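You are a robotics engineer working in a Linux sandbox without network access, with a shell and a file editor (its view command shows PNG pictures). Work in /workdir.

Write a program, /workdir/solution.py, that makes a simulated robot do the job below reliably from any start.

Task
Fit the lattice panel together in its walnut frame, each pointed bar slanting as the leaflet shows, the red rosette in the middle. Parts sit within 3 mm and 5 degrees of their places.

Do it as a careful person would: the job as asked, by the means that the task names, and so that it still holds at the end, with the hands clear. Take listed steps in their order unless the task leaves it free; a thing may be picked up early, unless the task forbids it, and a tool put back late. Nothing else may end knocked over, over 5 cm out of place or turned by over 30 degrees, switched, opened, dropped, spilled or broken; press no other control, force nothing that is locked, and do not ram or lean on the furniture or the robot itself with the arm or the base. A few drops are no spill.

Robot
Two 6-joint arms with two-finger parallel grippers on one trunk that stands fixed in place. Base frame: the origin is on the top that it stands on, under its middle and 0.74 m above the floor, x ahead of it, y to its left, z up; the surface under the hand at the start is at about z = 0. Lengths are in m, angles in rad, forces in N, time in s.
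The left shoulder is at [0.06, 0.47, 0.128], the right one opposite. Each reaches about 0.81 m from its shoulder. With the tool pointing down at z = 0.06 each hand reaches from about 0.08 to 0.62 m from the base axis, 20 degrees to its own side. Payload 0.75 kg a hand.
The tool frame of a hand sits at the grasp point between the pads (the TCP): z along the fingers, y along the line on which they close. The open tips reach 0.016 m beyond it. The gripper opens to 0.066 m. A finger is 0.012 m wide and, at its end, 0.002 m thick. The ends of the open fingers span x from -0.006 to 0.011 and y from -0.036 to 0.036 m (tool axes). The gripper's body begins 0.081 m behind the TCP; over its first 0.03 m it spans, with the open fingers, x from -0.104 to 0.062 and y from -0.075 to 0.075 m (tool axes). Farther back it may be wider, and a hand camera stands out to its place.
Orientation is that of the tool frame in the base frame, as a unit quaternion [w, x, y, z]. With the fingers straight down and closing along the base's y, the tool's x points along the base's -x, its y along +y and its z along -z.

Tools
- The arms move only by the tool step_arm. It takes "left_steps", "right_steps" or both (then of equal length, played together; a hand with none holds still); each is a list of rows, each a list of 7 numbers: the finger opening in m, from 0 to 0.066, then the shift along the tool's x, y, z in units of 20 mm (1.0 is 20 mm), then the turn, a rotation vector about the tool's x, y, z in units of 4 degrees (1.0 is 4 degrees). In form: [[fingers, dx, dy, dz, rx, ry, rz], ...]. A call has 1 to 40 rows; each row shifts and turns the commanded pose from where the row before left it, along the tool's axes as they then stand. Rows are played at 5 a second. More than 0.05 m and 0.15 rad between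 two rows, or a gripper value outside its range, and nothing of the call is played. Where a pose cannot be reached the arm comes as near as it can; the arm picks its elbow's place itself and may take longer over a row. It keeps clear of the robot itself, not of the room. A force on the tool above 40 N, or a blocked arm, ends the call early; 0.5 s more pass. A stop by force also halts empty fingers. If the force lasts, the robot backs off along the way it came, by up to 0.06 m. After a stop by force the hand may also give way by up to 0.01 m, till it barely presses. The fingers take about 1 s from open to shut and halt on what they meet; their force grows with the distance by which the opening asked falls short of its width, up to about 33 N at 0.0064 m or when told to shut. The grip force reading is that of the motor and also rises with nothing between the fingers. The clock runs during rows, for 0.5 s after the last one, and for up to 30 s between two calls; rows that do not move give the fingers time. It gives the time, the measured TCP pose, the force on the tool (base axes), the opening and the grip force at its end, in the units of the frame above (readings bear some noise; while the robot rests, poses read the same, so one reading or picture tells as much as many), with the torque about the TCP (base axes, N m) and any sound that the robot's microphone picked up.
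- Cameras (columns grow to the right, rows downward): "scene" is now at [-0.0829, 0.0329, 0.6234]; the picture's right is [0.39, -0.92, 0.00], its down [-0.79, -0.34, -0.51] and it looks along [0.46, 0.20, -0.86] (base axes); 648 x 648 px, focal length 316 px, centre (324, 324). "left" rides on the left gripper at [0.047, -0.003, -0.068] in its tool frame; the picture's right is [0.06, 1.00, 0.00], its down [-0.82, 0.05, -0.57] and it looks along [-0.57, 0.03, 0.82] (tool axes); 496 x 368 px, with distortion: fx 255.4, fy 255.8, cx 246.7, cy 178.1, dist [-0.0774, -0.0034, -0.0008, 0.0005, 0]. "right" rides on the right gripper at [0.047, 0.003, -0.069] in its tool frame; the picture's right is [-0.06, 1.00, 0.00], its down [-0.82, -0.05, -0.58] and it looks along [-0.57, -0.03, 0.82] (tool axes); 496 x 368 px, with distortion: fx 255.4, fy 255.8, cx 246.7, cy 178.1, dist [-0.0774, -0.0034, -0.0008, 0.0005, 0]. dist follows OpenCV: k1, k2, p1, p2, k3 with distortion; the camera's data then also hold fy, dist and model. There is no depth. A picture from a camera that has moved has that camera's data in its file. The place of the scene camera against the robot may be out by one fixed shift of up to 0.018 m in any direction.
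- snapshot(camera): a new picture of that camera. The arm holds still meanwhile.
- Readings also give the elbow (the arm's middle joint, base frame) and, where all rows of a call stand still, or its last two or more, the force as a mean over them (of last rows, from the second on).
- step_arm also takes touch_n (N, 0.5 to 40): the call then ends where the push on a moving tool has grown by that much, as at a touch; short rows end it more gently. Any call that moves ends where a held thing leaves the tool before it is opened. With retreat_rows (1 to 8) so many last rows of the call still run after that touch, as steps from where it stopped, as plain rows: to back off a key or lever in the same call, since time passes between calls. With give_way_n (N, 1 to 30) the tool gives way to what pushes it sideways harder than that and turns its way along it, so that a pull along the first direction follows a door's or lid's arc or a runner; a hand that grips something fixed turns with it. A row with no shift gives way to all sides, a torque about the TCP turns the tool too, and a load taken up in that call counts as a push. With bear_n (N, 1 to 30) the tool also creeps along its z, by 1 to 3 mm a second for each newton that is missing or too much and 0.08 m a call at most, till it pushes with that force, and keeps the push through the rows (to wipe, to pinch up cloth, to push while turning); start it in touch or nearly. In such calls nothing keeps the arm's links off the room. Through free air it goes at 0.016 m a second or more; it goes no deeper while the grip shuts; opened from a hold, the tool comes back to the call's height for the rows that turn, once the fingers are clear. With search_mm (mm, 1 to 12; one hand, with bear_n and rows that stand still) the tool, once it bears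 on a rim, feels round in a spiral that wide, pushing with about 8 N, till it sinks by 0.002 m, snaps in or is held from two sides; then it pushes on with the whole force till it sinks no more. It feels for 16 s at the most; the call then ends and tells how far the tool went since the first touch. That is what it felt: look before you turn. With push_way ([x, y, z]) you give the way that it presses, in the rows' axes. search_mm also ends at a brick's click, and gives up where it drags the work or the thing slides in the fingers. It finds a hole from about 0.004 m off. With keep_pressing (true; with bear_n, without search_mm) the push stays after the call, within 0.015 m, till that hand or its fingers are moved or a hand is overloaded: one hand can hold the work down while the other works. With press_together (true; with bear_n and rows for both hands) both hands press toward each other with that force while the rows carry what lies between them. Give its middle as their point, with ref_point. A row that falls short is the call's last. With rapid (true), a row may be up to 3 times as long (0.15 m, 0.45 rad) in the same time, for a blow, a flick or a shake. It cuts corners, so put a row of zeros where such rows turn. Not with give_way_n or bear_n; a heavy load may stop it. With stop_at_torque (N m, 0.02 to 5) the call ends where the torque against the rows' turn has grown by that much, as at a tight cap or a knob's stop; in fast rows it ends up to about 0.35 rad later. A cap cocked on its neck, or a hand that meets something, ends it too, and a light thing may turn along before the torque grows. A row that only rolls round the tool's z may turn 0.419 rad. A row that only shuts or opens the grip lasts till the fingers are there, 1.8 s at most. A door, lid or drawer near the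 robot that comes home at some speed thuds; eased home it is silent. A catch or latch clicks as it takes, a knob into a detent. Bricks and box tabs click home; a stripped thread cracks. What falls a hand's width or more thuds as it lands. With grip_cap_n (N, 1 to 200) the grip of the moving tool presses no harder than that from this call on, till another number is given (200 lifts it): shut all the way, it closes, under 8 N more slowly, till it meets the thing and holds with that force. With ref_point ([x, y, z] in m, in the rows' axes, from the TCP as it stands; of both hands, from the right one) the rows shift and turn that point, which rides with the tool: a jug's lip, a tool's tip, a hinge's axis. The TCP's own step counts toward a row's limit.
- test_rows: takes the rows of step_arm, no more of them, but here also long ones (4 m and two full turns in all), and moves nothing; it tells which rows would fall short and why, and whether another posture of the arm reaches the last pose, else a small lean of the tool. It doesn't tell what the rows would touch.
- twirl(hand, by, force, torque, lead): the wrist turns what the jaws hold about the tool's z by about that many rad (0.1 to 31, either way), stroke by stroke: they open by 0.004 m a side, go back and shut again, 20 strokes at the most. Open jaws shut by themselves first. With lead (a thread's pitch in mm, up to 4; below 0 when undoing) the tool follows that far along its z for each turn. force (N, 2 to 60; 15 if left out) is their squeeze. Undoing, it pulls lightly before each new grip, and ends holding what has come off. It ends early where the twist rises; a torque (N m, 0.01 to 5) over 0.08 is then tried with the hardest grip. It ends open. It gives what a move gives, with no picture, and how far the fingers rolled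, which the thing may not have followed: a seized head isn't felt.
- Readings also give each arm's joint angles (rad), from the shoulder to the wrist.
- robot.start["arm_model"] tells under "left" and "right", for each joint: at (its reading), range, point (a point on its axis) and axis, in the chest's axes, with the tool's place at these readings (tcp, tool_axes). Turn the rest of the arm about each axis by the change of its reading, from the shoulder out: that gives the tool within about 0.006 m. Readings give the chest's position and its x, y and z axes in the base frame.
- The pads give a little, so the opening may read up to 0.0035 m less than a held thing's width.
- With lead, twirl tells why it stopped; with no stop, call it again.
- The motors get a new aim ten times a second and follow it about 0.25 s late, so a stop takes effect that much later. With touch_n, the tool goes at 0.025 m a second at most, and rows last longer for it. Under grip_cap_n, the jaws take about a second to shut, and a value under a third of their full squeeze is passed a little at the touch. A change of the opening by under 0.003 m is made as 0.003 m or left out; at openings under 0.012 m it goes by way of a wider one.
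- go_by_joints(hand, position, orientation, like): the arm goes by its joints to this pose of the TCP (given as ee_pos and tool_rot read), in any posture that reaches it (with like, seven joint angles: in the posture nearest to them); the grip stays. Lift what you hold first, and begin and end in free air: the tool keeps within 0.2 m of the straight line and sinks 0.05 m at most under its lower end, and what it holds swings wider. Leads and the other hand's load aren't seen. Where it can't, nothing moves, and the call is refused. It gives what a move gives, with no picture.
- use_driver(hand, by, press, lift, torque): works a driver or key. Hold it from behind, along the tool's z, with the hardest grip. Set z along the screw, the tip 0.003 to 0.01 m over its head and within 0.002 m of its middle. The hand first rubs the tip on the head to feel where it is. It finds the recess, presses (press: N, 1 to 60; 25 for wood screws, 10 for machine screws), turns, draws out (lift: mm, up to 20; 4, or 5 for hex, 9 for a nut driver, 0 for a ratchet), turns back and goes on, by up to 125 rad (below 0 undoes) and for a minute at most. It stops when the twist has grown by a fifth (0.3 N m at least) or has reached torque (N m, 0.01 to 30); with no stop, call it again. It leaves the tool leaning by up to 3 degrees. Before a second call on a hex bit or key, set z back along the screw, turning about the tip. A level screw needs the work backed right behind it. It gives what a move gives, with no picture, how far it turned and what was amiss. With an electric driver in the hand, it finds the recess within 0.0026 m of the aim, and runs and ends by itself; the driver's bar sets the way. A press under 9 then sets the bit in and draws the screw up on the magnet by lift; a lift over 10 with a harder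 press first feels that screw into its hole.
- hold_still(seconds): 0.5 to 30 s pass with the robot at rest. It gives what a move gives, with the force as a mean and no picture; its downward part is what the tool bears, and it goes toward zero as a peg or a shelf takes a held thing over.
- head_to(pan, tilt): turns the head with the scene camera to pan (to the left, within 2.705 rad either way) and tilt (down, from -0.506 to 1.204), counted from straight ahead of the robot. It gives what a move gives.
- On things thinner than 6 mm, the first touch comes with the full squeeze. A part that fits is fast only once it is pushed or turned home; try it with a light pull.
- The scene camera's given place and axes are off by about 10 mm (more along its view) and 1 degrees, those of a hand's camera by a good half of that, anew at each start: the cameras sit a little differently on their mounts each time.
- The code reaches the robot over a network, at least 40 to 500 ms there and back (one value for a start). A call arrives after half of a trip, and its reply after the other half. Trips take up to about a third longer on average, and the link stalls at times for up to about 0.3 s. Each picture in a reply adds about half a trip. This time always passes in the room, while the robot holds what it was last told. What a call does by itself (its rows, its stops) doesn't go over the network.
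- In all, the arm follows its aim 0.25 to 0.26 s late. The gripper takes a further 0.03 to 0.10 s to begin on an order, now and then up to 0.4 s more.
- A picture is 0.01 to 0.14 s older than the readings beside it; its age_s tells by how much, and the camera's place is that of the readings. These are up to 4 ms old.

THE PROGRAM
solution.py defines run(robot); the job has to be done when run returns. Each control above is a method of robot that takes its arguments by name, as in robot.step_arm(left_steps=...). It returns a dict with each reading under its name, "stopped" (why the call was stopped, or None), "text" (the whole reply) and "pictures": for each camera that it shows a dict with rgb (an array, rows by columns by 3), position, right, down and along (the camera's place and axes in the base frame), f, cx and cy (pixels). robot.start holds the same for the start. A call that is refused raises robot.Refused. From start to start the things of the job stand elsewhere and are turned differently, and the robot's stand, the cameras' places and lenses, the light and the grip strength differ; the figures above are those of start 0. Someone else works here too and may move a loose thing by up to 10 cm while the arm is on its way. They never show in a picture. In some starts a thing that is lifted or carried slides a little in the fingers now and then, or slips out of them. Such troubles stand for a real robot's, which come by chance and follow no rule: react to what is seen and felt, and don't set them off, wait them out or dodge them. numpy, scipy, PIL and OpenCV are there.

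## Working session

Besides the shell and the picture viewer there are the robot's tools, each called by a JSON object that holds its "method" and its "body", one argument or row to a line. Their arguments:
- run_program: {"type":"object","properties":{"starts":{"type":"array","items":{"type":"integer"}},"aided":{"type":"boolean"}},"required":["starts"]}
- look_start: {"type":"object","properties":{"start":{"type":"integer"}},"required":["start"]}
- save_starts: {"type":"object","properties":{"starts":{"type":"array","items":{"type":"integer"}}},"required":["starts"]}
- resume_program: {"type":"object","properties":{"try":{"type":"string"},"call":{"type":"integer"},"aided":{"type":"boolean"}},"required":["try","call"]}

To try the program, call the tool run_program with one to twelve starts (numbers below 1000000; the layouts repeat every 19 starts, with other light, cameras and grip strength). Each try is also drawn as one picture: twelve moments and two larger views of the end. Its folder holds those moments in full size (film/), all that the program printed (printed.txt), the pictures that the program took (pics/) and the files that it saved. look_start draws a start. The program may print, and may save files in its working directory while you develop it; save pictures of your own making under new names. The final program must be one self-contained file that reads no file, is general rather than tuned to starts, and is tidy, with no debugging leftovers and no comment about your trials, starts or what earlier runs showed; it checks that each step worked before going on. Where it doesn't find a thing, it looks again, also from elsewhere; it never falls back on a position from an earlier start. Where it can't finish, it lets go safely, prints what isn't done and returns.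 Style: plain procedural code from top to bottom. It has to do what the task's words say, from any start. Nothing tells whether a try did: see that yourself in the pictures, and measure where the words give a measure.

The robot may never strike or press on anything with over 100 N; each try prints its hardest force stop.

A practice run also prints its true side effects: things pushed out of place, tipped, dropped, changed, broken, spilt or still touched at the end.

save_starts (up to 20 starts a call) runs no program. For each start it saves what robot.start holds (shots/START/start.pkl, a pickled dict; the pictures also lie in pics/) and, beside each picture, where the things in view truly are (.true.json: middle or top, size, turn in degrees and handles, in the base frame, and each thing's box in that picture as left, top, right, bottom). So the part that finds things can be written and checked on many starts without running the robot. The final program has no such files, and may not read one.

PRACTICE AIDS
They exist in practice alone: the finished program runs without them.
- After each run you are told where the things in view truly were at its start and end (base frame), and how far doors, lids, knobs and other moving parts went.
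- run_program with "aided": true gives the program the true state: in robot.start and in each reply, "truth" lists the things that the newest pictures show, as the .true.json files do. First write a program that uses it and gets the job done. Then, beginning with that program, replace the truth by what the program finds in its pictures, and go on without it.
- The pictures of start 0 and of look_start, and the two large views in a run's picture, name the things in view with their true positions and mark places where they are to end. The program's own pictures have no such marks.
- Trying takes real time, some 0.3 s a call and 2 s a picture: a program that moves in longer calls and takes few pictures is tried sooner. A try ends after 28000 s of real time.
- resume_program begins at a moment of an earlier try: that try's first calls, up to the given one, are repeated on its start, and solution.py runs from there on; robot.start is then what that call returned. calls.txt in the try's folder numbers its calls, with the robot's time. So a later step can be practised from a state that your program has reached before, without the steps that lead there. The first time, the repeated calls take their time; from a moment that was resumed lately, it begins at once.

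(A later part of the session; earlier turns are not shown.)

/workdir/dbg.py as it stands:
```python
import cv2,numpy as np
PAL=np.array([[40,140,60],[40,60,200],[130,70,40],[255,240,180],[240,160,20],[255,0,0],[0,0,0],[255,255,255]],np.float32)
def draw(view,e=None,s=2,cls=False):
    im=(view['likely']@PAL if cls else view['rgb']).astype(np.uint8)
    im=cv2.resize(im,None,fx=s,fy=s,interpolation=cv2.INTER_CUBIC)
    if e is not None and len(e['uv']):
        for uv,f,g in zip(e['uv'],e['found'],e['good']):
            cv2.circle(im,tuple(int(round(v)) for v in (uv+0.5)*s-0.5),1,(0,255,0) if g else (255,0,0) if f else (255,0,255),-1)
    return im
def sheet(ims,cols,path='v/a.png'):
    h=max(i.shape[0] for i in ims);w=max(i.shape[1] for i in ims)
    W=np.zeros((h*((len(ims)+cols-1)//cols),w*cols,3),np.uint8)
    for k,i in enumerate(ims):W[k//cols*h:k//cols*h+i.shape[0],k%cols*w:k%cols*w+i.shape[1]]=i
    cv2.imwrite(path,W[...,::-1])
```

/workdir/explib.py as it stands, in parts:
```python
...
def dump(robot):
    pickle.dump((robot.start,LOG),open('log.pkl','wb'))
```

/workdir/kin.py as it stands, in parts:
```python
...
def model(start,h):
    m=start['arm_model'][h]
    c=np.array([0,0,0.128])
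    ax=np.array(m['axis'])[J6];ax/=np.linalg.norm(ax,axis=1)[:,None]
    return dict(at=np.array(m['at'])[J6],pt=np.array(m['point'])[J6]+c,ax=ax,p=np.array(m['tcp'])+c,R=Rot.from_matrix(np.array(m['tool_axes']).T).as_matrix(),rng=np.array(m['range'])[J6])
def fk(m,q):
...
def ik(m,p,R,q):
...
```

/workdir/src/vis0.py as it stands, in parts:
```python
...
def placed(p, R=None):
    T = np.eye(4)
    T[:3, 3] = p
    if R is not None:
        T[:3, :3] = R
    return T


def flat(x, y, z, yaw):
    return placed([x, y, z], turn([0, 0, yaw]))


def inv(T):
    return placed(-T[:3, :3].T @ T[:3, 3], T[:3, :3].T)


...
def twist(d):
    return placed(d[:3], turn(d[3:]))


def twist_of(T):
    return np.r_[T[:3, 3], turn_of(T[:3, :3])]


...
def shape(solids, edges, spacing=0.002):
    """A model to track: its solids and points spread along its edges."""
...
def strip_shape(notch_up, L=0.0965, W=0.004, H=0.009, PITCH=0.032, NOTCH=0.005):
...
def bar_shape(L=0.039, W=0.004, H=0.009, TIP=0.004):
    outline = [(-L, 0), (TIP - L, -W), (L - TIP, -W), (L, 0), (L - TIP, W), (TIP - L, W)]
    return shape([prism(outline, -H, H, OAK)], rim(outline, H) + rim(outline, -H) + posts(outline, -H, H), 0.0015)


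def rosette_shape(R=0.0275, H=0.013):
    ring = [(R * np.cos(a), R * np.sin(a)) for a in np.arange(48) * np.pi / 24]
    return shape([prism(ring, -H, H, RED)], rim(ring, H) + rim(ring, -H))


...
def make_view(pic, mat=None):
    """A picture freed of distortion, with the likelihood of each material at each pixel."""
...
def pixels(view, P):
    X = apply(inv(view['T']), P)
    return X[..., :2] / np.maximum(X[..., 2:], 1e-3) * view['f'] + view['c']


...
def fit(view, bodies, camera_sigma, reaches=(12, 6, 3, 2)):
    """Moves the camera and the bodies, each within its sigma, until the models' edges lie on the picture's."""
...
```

View /workdir/v/m0.png

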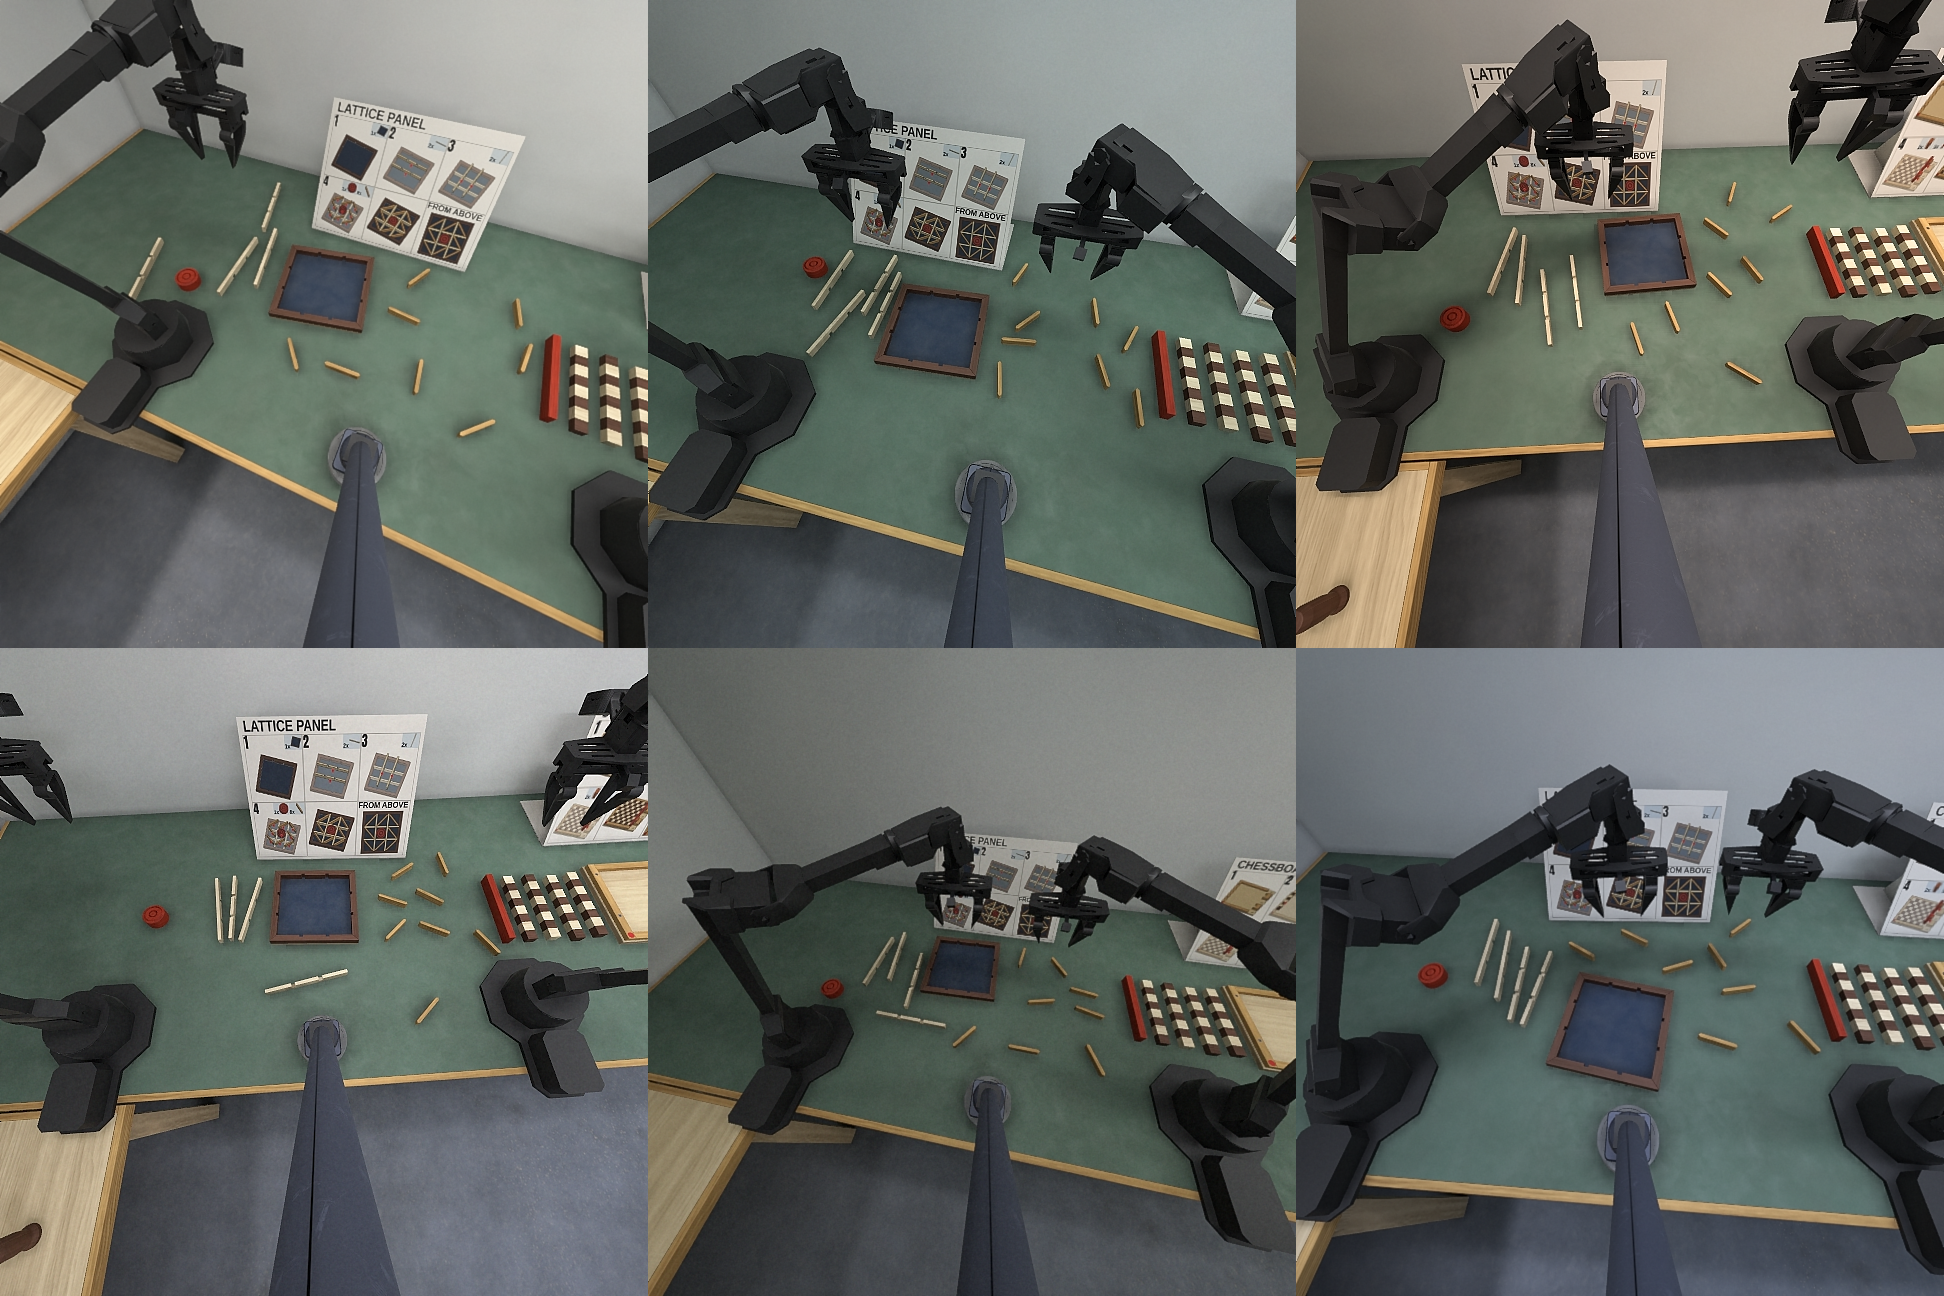

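```bash
cd /workdir && cat > t6.py <<'E'
import sys,pickle,time;sys.path.insert(0,'src')
from vis0 import *
from kin import *
from dbg import *
from scipy.optimize import least_squares
np.set_printoptions(precision=2,suppress=True,linewidth=170)
OUT=pickle.load(open('fits.pkl','rb'))
ims=[];CAL={}
for s in [0,11,12]:
    st,L=pickle.load(open(f'runs/005_start{s}/log.pkl','rb'))
    m=model(st,'left')
    FK=lambda q:placed(*fk(m,q)[:2])
    M0=inv(FK(m['at']))@make_view(st['pictures']['left'])['T']
    print(M0[:3,3]*1e3,st['pictures']['left']['position'].tolist(),st['pictures']['left']['right'].tolist())
    def qof(l,T0):
        T=T0@inv(M0);return ik(m,T[:3,3],T[:3,:3],l['q'])
    D=[(qof(l,T0),T) for T,T0,TF,l in OUT[s]]
    def cam(x,q):return FK(q+x[:6])@M0@twist(x[6:12])
    def res(x,idx):
        return np.array([twist_of(inv(flat(x[12],x[13],0,x[14])@D[i][1])@cam(x,D[i][0])) for i in idx])
    sg=np.r_[[0.012]*3,0.03,0.03,0.06,[0.004]*3,[0.01]*3,0.03,0.03,0.1]
    for idx in [range(17),[0,1,2,3,14,15],[0,3,4,15]]:
        o=least_squares(lambda z:np.r_[(res(z*sg,idx)/np.r_[[3e-4]*3,[2e-3]*3]).ravel(),z],np.zeros(15))
        x=o.x*sg;C=np.linalg.inv(o.jac.T@o.jac)
        print(s,len(idx),'dq',np.degrees(x[:6]),'mount',x[6:9]*1e3,np.degrees(x[9:12]),'frame',x[12:]*1e3,'rms',res(x,range(17)).std(0)*1e3,'sd',np.sqrt(np.diag(C))*sg*1e3)
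        if len(idx)==17:CAL[s]=(x,M0)
    x,M0=CAL[s]
    S=[l for l in L if l['kind']=='snap']
    for l in (S[1],S[2]):
        v=make_view(l['pic']);v['T']=M0@twist(x[6:12]);w=l['r']['left_gripper_width']
        im=draw(v,None,4)
        for sy in(-1,1):
            for X in(-0.006,0.0,0.006,0.011):
                for Z in(0.016,0):
                    uv=pixels(v,[X,sy*w/2,Z]);cv2.circle(im,tuple(int(round(a)) for a in (uv+0.5)*4-0.5),3,(255,0,0) if Z else (0,255,255),-1)
        ims.append(np.clip(im[500:1050,600:1650].astype(float)*1.6,0,255).astype(np.uint8))
pickle.dump(CAL,open('cal.pkl','wb'))
sheet(ims,2)
E
python3 t6.py
```

```text
[ 46.85  -2.79 -67.66] [0.2951, 0.4165, 0.3577] [-0.0624, 0.998, 0.0058]
0 17 dq [ 0.02 -0.14  0.18  0.81 -1.92 -0.36] mount [ 0.79 -2.17  1.45] [0.5  0.28 0.2 ] frame [ 4.89 -2.16  0.79] rms [0.17 0.27 0.19 0.79 0.78 0.62] sd [11.71  1.03  1.71  0.55  1.83 10.87  0.62  0.31  0.41  0.49  5.62  8.04  5.6   1.65 12.54]
0 6 dq [ 0.03 -0.04  0.13  0.82 -1.9  -0.28] mount [ 0.79 -2.13  1.26] [0.46 0.24 0.16] frame [ 5.28 -2.88  2.58] rms [0.21 0.3  0.22 1.06 1.07 0.64] sd [11.71  2.08  3.55  1.13  3.58 13.94  0.98  0.61  0.76  1.02  5.66  8.05  5.83  3.3  15.07]
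0 4 dq [ 0.   -0.04  0.09  0.83 -1.88 -1.04] mount [ 1.91 -2.14  1.55] [0.46 0.27 0.18] frame [  2.93   1.53 -10.57] rms [0.25 0.27 0.25 0.96 1.11 0.64] sd [11.72  2.25  3.56  1.16  3.97 14.99  1.14  0.71  0.86  1.06  5.67  8.06  5.84  3.73 15.96]
[ 47.11  -2.98 -67.95] [0.2448, 0.1977, 0.3571] [-0.0555, 0.9984, 0.0165]
11 17 dq [-0.04 -0.23  0.58  2.61 -1.33  1.68] mount [ 1.61 -0.31 -0.41] [-0.93  0.23  0.07] frame [ -5.43  -0.88 -16.61] rms [0.13 0.21 0.2  0.74 0.79 0.48] sd [11.71  1.06  1.66  0.51  1.76 10.84  0.62  0.33  0.41  0.49  5.72  7.97  5.55  1.7  12.53]
11 6 dq [-0.03 -0.11  0.37  2.57 -1.19  1.77] mount [ 1.58 -0.6  -0.25] [-0.93  0.19  0.04] frame [ -5.02  -1.64 -15.35] rms [0.2  0.29 0.22 0.98 1.2  0.76] sd [11.71  2.08  3.65  1.12  3.6  13.81  0.99  0.66  0.74  1.06  5.77  7.98  5.68  3.34 15.02]
11 4 dq [-0.04 -0.18  0.37  2.61 -1.13  1.58] mount [ 1.78 -0.84  0.19] [-0.93  0.21  0.06] frame [ -5.56  -0.52 -18.43] rms [0.21 0.24 0.22 0.85 0.87 0.48] sd [11.71  2.25  3.58  1.12  3.98 14.7   1.11  0.76  0.87  1.07  5.77  7.99  5.69  3.65 15.78]
[ 47.14  -2.88 -68.  ] [0.2469, 0.1951, 0.3476] [-0.0551, 0.9983, 0.0167]
12 17 dq [ 0.    0.13 -0.11 -0.08  0.27  6.23] mount [-0.06  3.12  8.53] [-0.23  0.09 -0.14] frame [-0.19 -0.68  1.76] rms [0.2  0.18 0.31 0.83 0.78 1.4 ] sd [11.71  1.03  1.66  0.5   1.76 10.87  0.57  0.33  0.42  0.49  5.68  8.02  5.55  1.7  12.56]
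12 6 dq [-0.01  0.23  0.07 -0.    0.05  5.81] mount [0.63 4.19 7.55] [-0.32  0.07 -0.16] frame [-1.1   1.53 -4.54] rms [0.28 0.22 0.42 1.75 1.29 1.1 ] sd [11.71  2.06  3.65  1.11  3.59 13.74  0.95  0.67  0.77  1.06  5.74  8.04  5.64  3.33 15.  ]
12 4 dq [-0.02  0.22  0.08  0.01  0.05  5.55] mount [1.01 4.22 7.58] [-0.3   0.09 -0.15] frame [-1.71  2.77 -8.68] rms [0.3  0.23 0.42 1.86 1.34 1.08] sd [11.72  2.19  3.49  1.11  3.9  14.95  1.13  0.76  0.86  1.07  5.74  8.04  5.67  3.81 16.08]
```

View /workdir/v/a.png

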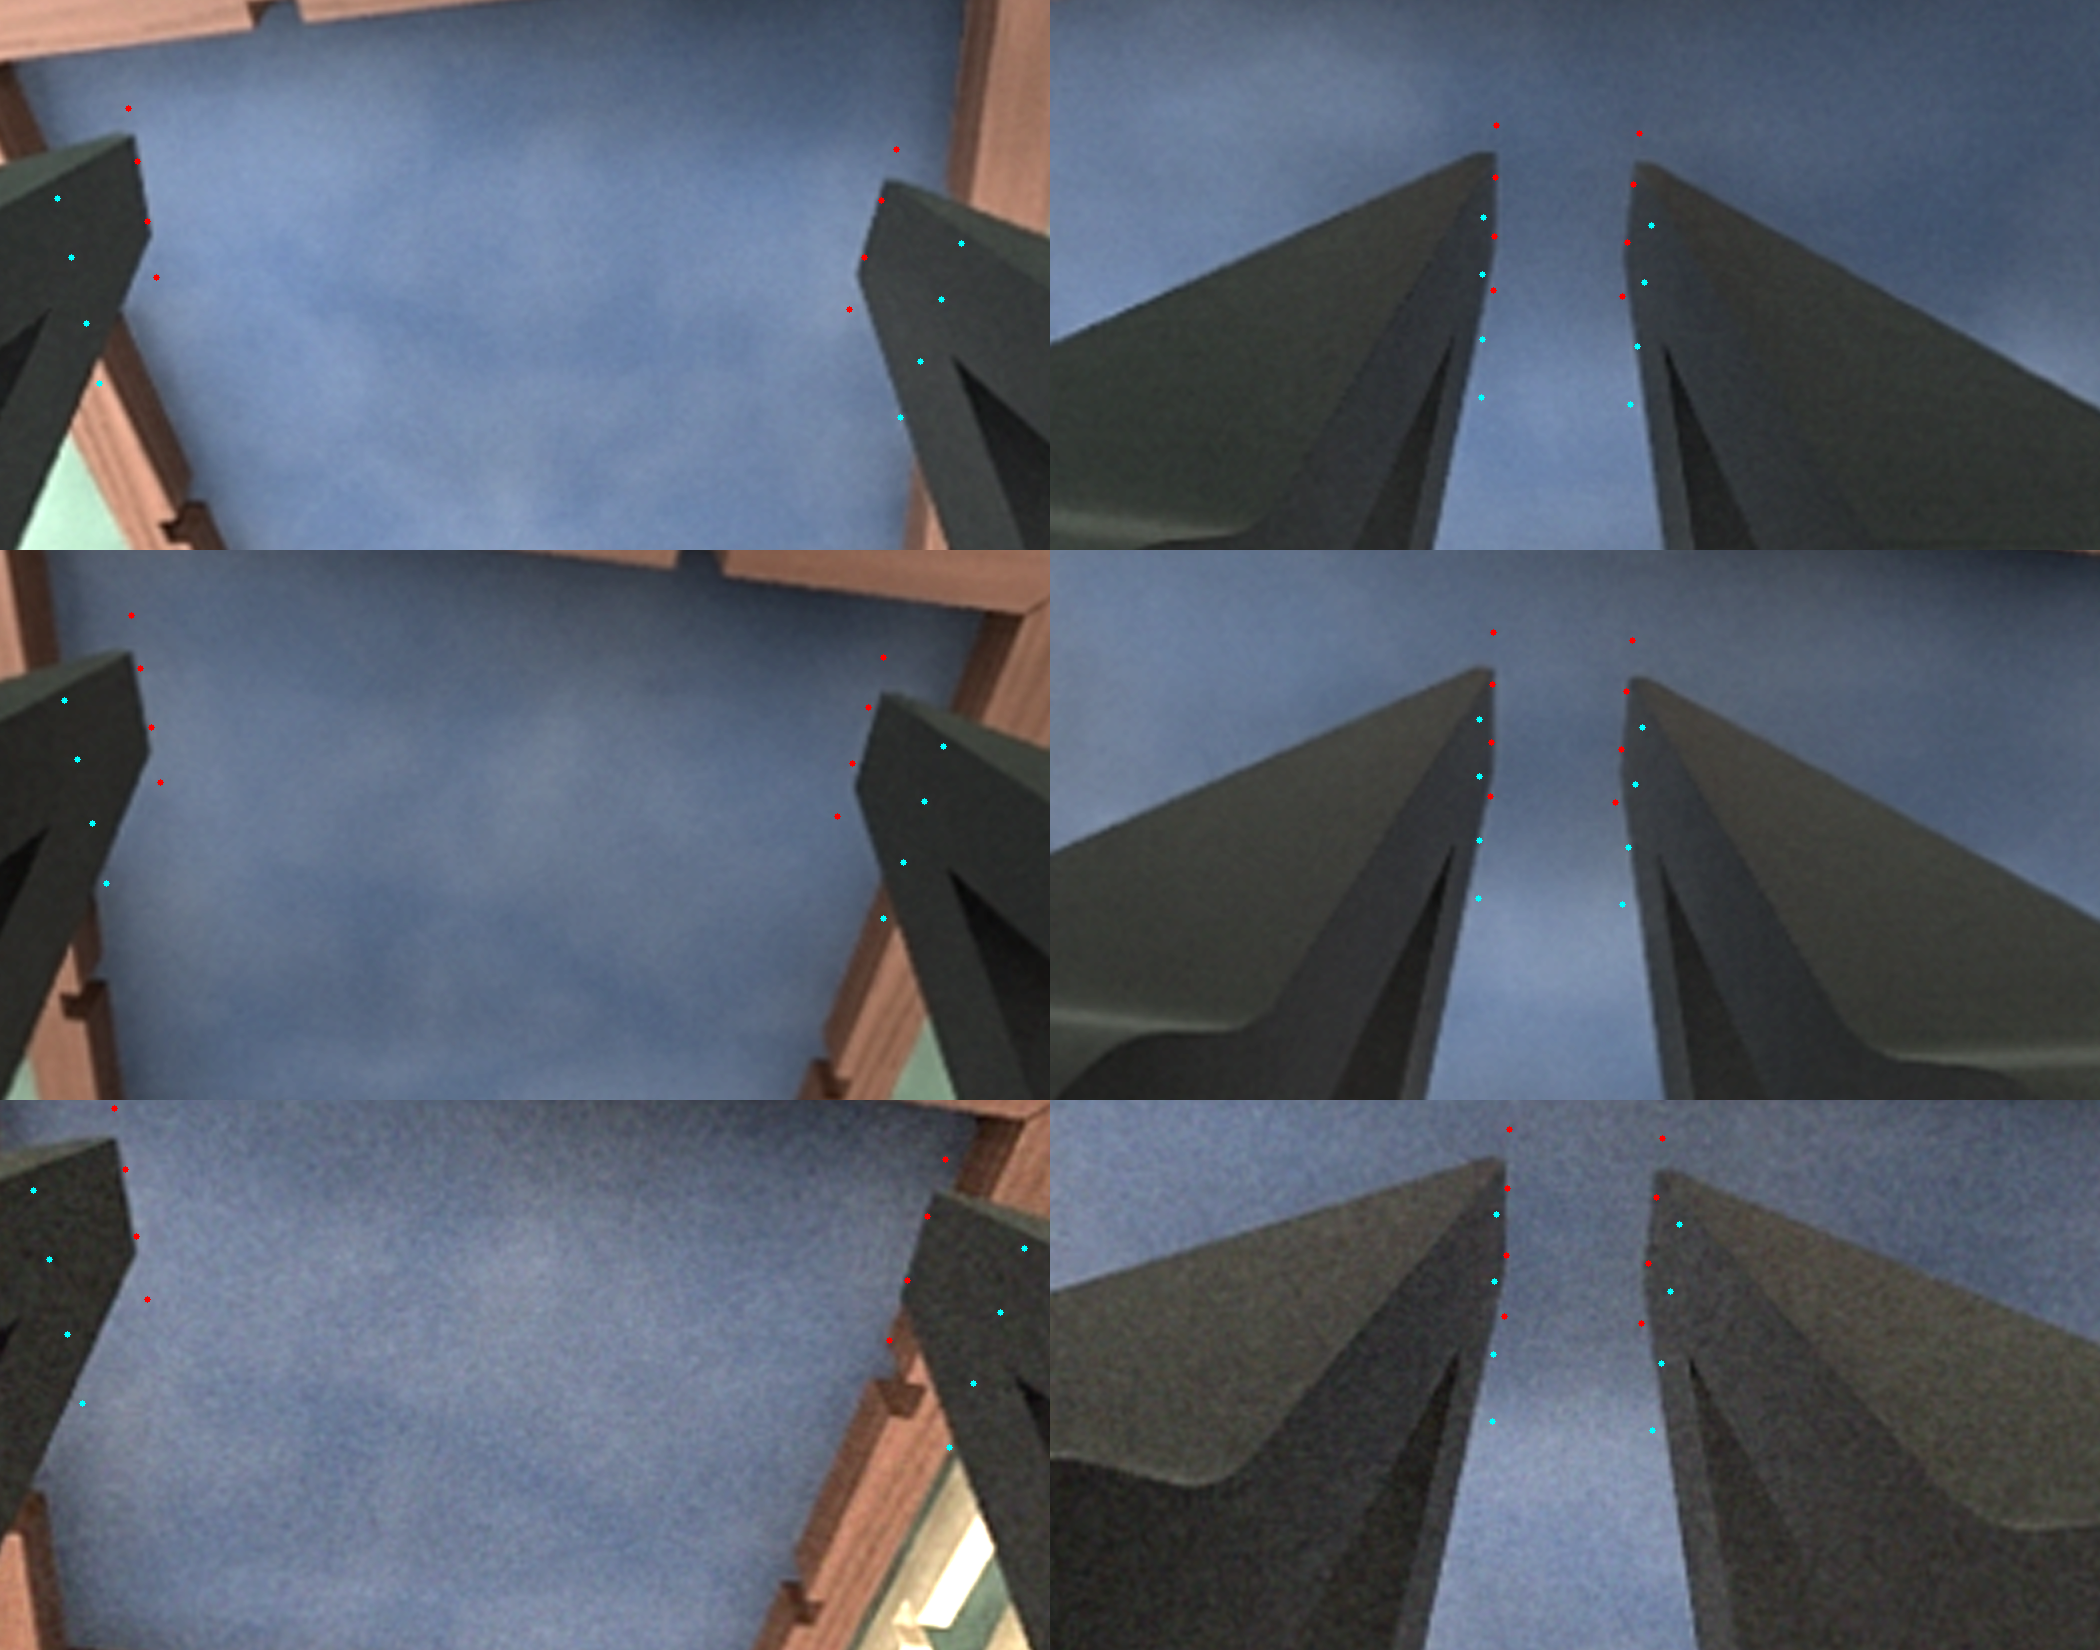

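```bash
cd /workdir && cat > t7.py <<'E'
import sys,pickle,time;sys.path.insert(0,'src')
from vis0 import *
from kin import *
from dbg import *
np.set_printoptions(precision=2,suppress=True,linewidth=170)
CAL=pickle.load(open('cal.pkl','rb'))
ims=[]
for s in [0,11,12]:
    st,L=pickle.load(open(f'runs/005_start{s}/log.pkl','rb'))
    m=model(st,'left');x,M0=CAL[s]
    FK=lambda q:placed(*fk(m,q)[:2])
    S=[l for l in L if l['kind']=='snap']
    for l in S[38:]:
        v=make_view(l['pic']);T=v['T']@inv(M0);q=ik(m,T[:3,3],T[:3,:3],l['q'])
        v['T']=FK(q+x[:6])@M0@twist(x[6:12])
        best=None
        for t in st['truth']:
            k=t['name'].split()[-1]
            if k not in('bar','rosette') and 'notched' not in t['name']:continue
            d=np.linalg.norm(np.array(t['centre'])[:2]-T[:2,3])
            if d<0.045 and (best is None or d<best[0]):best=(d,t,k)
        if best is None:continue
        d,t,k=best
        for name,sh in {'bar':[('%g %g'%(a,b),bar_shape(L=a,TIP=b)) for a,b in[(0.039,0.004),(0.039,0.003),(0.039,0.005),(0.0385,0.004),(0.0395,0.004)]],'strip':[('%s %g'%(u,n),strip_shape(u,NOTCH=n)) for u,n in [(t['tilt']==0,0.0045),(t['tilt']==0,0.005),(t['tilt']==0,0.0055),(t['tilt']!=0,0.005)]],'rosette':[('%g'%r,rosette_shape(r)) for r in(0.027,0.0275,0.028)]}[k]:
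            b=dict(shape=sh,T=flat(*t['centre'],np.radians(t['yaw'])),sigma=np.array([.01,.01,0.001,0,0,.1]))
            T0=b['T'].copy();vv=dict(v)
            e=fit(vv,[b],np.zeros(6),(25,12,6,3,2,2))
            print(s,k,name,twist_of(inv(T0)@b['T'])*1e3,e['good'].sum(),e['found'].sum(),len(e['good']),'rms %.2f'%np.sqrt(np.mean(e['error'][e['found']]**2)))
            if name in('0.039 0.004','0.0275') or name=='%s 0.005'%(t['tilt']==0):
                im=draw(vv,e,4);c=(pixels(vv,b['T'][:3,3])*4).astype(int);c=np.clip(c,[250,350],[im.shape[1]-250,im.shape[0]-350])
                ims.append(im[c[1]-350:c[1]+350,c[0]-250:c[0]+250])
sheet(ims[:12],4);sheet(ims[12:],4,'v/b.png')
E
python3 t7.py
```

```text
0 strip True 0.0045 [-6.32  3.22 -0.79  0.    0.   -8.32] 190 192 319 rms 0.36
0 strip True 0.005 [-5.89  3.87 -1.61  0.    0.   -8.66] 178 194 321 rms 0.58
0 strip True 0.0055 [-5.66  4.17 -1.98  0.    0.   -8.87] 176 183 321 rms 0.36
0 strip False 0.005 [-5.53  4.35 -2.2   0.    0.   -9.17] 165 169 316 rms 0.39
0 strip False 0.0045 [ 5.29 -3.39 -0.14  0.    0.   -9.74] 310 310 321 rms 0.12
0 strip False 0.005 [ 5.29 -3.39 -0.14  0.    0.   -9.74] 311 311 322 rms 0.12
0 strip False 0.0055 [ 5.3  -3.39 -0.14  0.    0.   -9.73] 311 311 322 rms 0.12
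0 strip True 0.005 [ 4.98 -3.39  0.03  0.    0.   -9.78] 312 314 324 rms 0.18
0 strip False 0.0045 [  3.45  -5.49  -2.75   0.     0.   -11.29] 212 216 320 rms 0.35
0 strip False 0.005 [  3.45  -5.49  -2.74   0.     0.   -11.27] 213 219 319 rms 0.31
0 strip False 0.0055 [  3.5   -5.44  -2.69   0.     0.   -11.26] 217 220 320 rms 0.25
0 strip True 0.005 [  3.49  -5.44  -2.68   0.     0.   -11.28] 190 193 328 rms 0.29
0 bar 0.039 0.004 [ 2.2   3.73 -0.38  0.    0.   -8.77] 126 162 162 rms 0.80
0 bar 0.039 0.003 [ 2.88  3.91 -1.61  0.    0.   -7.02] 124 165 165 rms 0.79
0 bar 0.039 0.005 [ 1.88  3.63  0.19  0.    0.   -7.52] 121 156 156 rms 0.81
0 bar 0.0385 0.004 [ 1.64  3.61  0.37  0.    0.   -9.69] 124 160 160 rms 0.83
0 bar 0.0395 0.004 [ 2.81  3.91 -1.61  0.    0.   -8.14] 132 161 161 rms 0.74
0 bar 0.039 0.004 [ 2.82  1.7  -3.08  0.    0.   -5.36] 155 157 183 rms 0.33
0 bar 0.039 0.003 [ 2.86  1.88 -2.72  0.    0.   -3.77] 151 154 181 rms 0.37
0 bar 0.039 0.005 [ 2.68  1.69 -3.13  0.    0.   -6.74] 151 153 177 rms 0.36
0 bar 0.0385 0.004 [ 2.28  1.83 -2.84  0.    0.   -4.94] 154 155 180 rms 0.33
0 bar 0.0395 0.004 [ 3.28  1.8  -2.89  0.    0.   -5.43] 153 154 183 rms 0.31
11 strip True 0.0045 [  1.86  -4.66  -0.09   0.     0.   -17.54] 179 183 190 rms 0.35
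11 strip True 0.005 [  1.72  -4.66   0.01   0.     0.   -17.55] 180 184 191 rms 0.35
11 strip True 0.0055 [  1.71  -4.66  -0.     0.     0.   -17.58] 180 184 191 rms 0.36
11 strip False 0.005 [  1.92  -4.66  -0.12   0.     0.   -17.55] 176 188 195 rms 0.48
11 strip True 0.0045 [  0.14  -6.73  -2.58   0.     0.   -17.42] 233 250 325 rms 0.60
11 strip True 0.005 [  0.22  -6.67  -2.48   0.     0.   -17.45] 237 247 327 rms 0.40
11 strip True 0.0055 [  0.25  -6.63  -2.43   0.     0.   -17.47] 239 250 328 rms 0.42
11 strip False 0.005 [  0.08  -6.76  -2.62   0.     0.   -17.48] 215 220 321 rms 0.36
11 strip False 0.0045 [ -1.36  -5.76   0.09   0.     0.   -19.69] 277 277 290 rms 0.14
11 strip False 0.005 [ -1.35  -5.76   0.1    0.     0.   -19.69] 278 278 291 rms 0.14
11 strip False 0.0055 [ -1.82  -5.75   0.09   0.     0.   -19.68] 277 277 291 rms 0.14
11 strip True 0.005 [ -7.35  -5.64   0.09   0.     0.   -19.72] 271 275 289 rms 0.22
11 strip False 0.0045 [ -1.    -7.77  -2.43   0.     0.   -20.45] 242 253 318 rms 0.49
11 strip False 0.005 [ -0.96  -7.74  -2.38   0.     0.   -20.45] 243 253 318 rms 0.34
11 strip False 0.0055 [ -0.81  -7.63  -2.22   0.     0.   -20.49] 248 252 318 rms 0.25
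11 strip True 0.005 [ -0.99  -7.75  -2.41   0.     0.   -20.41] 228 230 326 rms 0.25
12 strip True 0.0045 [-0.32 -0.23  0.24  0.    0.    4.15] 170 170 176 rms 0.13
12 strip True 0.005 [-0.47 -0.23  0.35  0.    0.    4.18] 171 171 177 rms 0.12
12 strip True 0.0055 [-0.59 -0.23  0.43  0.    0.    4.2 ] 171 171 177 rms 0.13
12 strip False 0.005 [-0.26 -0.23  0.18  0.    0.    4.09] 162 162 168 rms 0.20
12 strip True 0.0045 [-1.85 -1.49 -2.64  0.    0.    4.85] 256 260 323 rms 0.28
12 strip True 0.005 [-1.86 -1.5  -2.66  0.    0.    4.85] 260 267 325 rms 0.39
12 strip True 0.0055 [-1.6  -1.34 -2.39  0.    0.    4.8 ] 264 274 325 rms 0.36
12 strip False 0.005 [-1.87 -1.51 -2.66  0.    0.    4.87] 240 246 318 rms 0.34
12 strip False 0.0045 [-0.89  0.87 -0.38  0.    0.   10.27] 178 181 187 rms 0.36
12 strip False 0.005 [-0.89  0.87 -0.38  0.    0.   10.27] 179 181 187 rms 0.35
12 strip False 0.0055 [-0.87  0.88 -0.39  0.    0.   10.28] 180 181 188 rms 0.35
12 strip True 0.005 [-0.98  0.88 -0.34  0.    0.   10.35] 164 176 182 rms 0.52
12 strip False 0.0045 [-2.72 -0.8  -2.23  0.    0.   10.04] 248 254 317 rms 0.40
12 strip False 0.005 [-2.7  -0.79 -2.21  0.    0.   10.03] 246 255 318 rms 0.38
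12 strip False 0.0055 [-2.53 -0.68 -2.03  0.    0.   10.02] 248 255 318 rms 0.31
12 strip True 0.005 [-2.72 -0.8  -2.24  0.    0.   10.05] 233 238 325 rms 0.29
12 bar 0.039 0.004 [-0.02  0.02 -0.79  0.    0.   -2.34] 134 137 137 rms 0.30
12 bar 0.039 0.003 [-0.41  0.03 -1.49  0.    0.   -2.1 ] 128 136 136 rms 0.43
12 bar 0.039 0.005 [ 0.36 -0.   -0.05  0.    0.   -2.48] 133 133 133 rms 0.25
12 bar 0.0385 0.004 [ 0.46 -0.    0.03  0.    0.   -2.79] 133 135 135 rms 0.32
12 bar 0.0395 0.004 [-0.57  0.04 -1.82  0.    0.   -1.85] 133 137 137 rms 0.30
12 bar 0.039 0.004 [ 0.12  1.13 -1.52  0.    0.   -3.18] 148 160 186 rms 0.54
12 bar 0.039 0.003 [-0.13  1.47 -2.16  0.    0.   -1.64] 166 171 196 rms 0.42
12 bar 0.039 0.005 [ 0.21  1.   -1.28  0.    0.   -4.11] 144 156 180 rms 0.59
12 bar 0.0385 0.004 [-1.03  1.74 -2.62  0.    0.   -2.29] 145 153 183 rms 0.56
12 bar 0.0395 0.004 [ 0.35  1.34 -1.92  0.    0.   -2.47] 157 160 186 rms 0.41
12 bar 0.039 0.004 [ 0.35  0.59 -1.05  0.    0.   -1.88] 100 100 111 rms 0.31
12 bar 0.039 0.003 [ 0.93  0.61 -1.1   0.    0.   -1.16] 92 98 109 rms 0.41
12 bar 0.039 0.005 [-0.2   0.61 -1.05  0.    0.   -0.72] 99 99 110 rms 0.27
12 bar 0.0385 0.004 [-0.13  0.59 -0.99  0.    0.   -1.65] 99 99 111 rms 0.31
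12 bar 0.0395 0.004 [ 0.87  0.59 -1.    0.    0.   -1.67] 99 99 110 rms 0.31
12 bar 0.039 0.004 [ 0.15 -0.25 -0.57  0.    0.   -3.66] 99 99 137 rms 0.33
12 bar 0.039 0.003 [-0.57 -0.25 -0.61  0.    0.   -3.62] 96 97 126 rms 0.36
12 bar 0.039 0.005 [ 0.67 -0.26 -0.5   0.    0.   -3.65] 99 100 131 rms 0.39
12 bar 0.0385 0.004 [ 0.65 -0.26 -0.54  0.    0.   -3.6 ] 99 99 135 rms 0.34
12 bar 0.0395 0.004 [-0.35 -0.24 -0.59  0.    0.   -3.77] 97 97 137 rms 0.32
```

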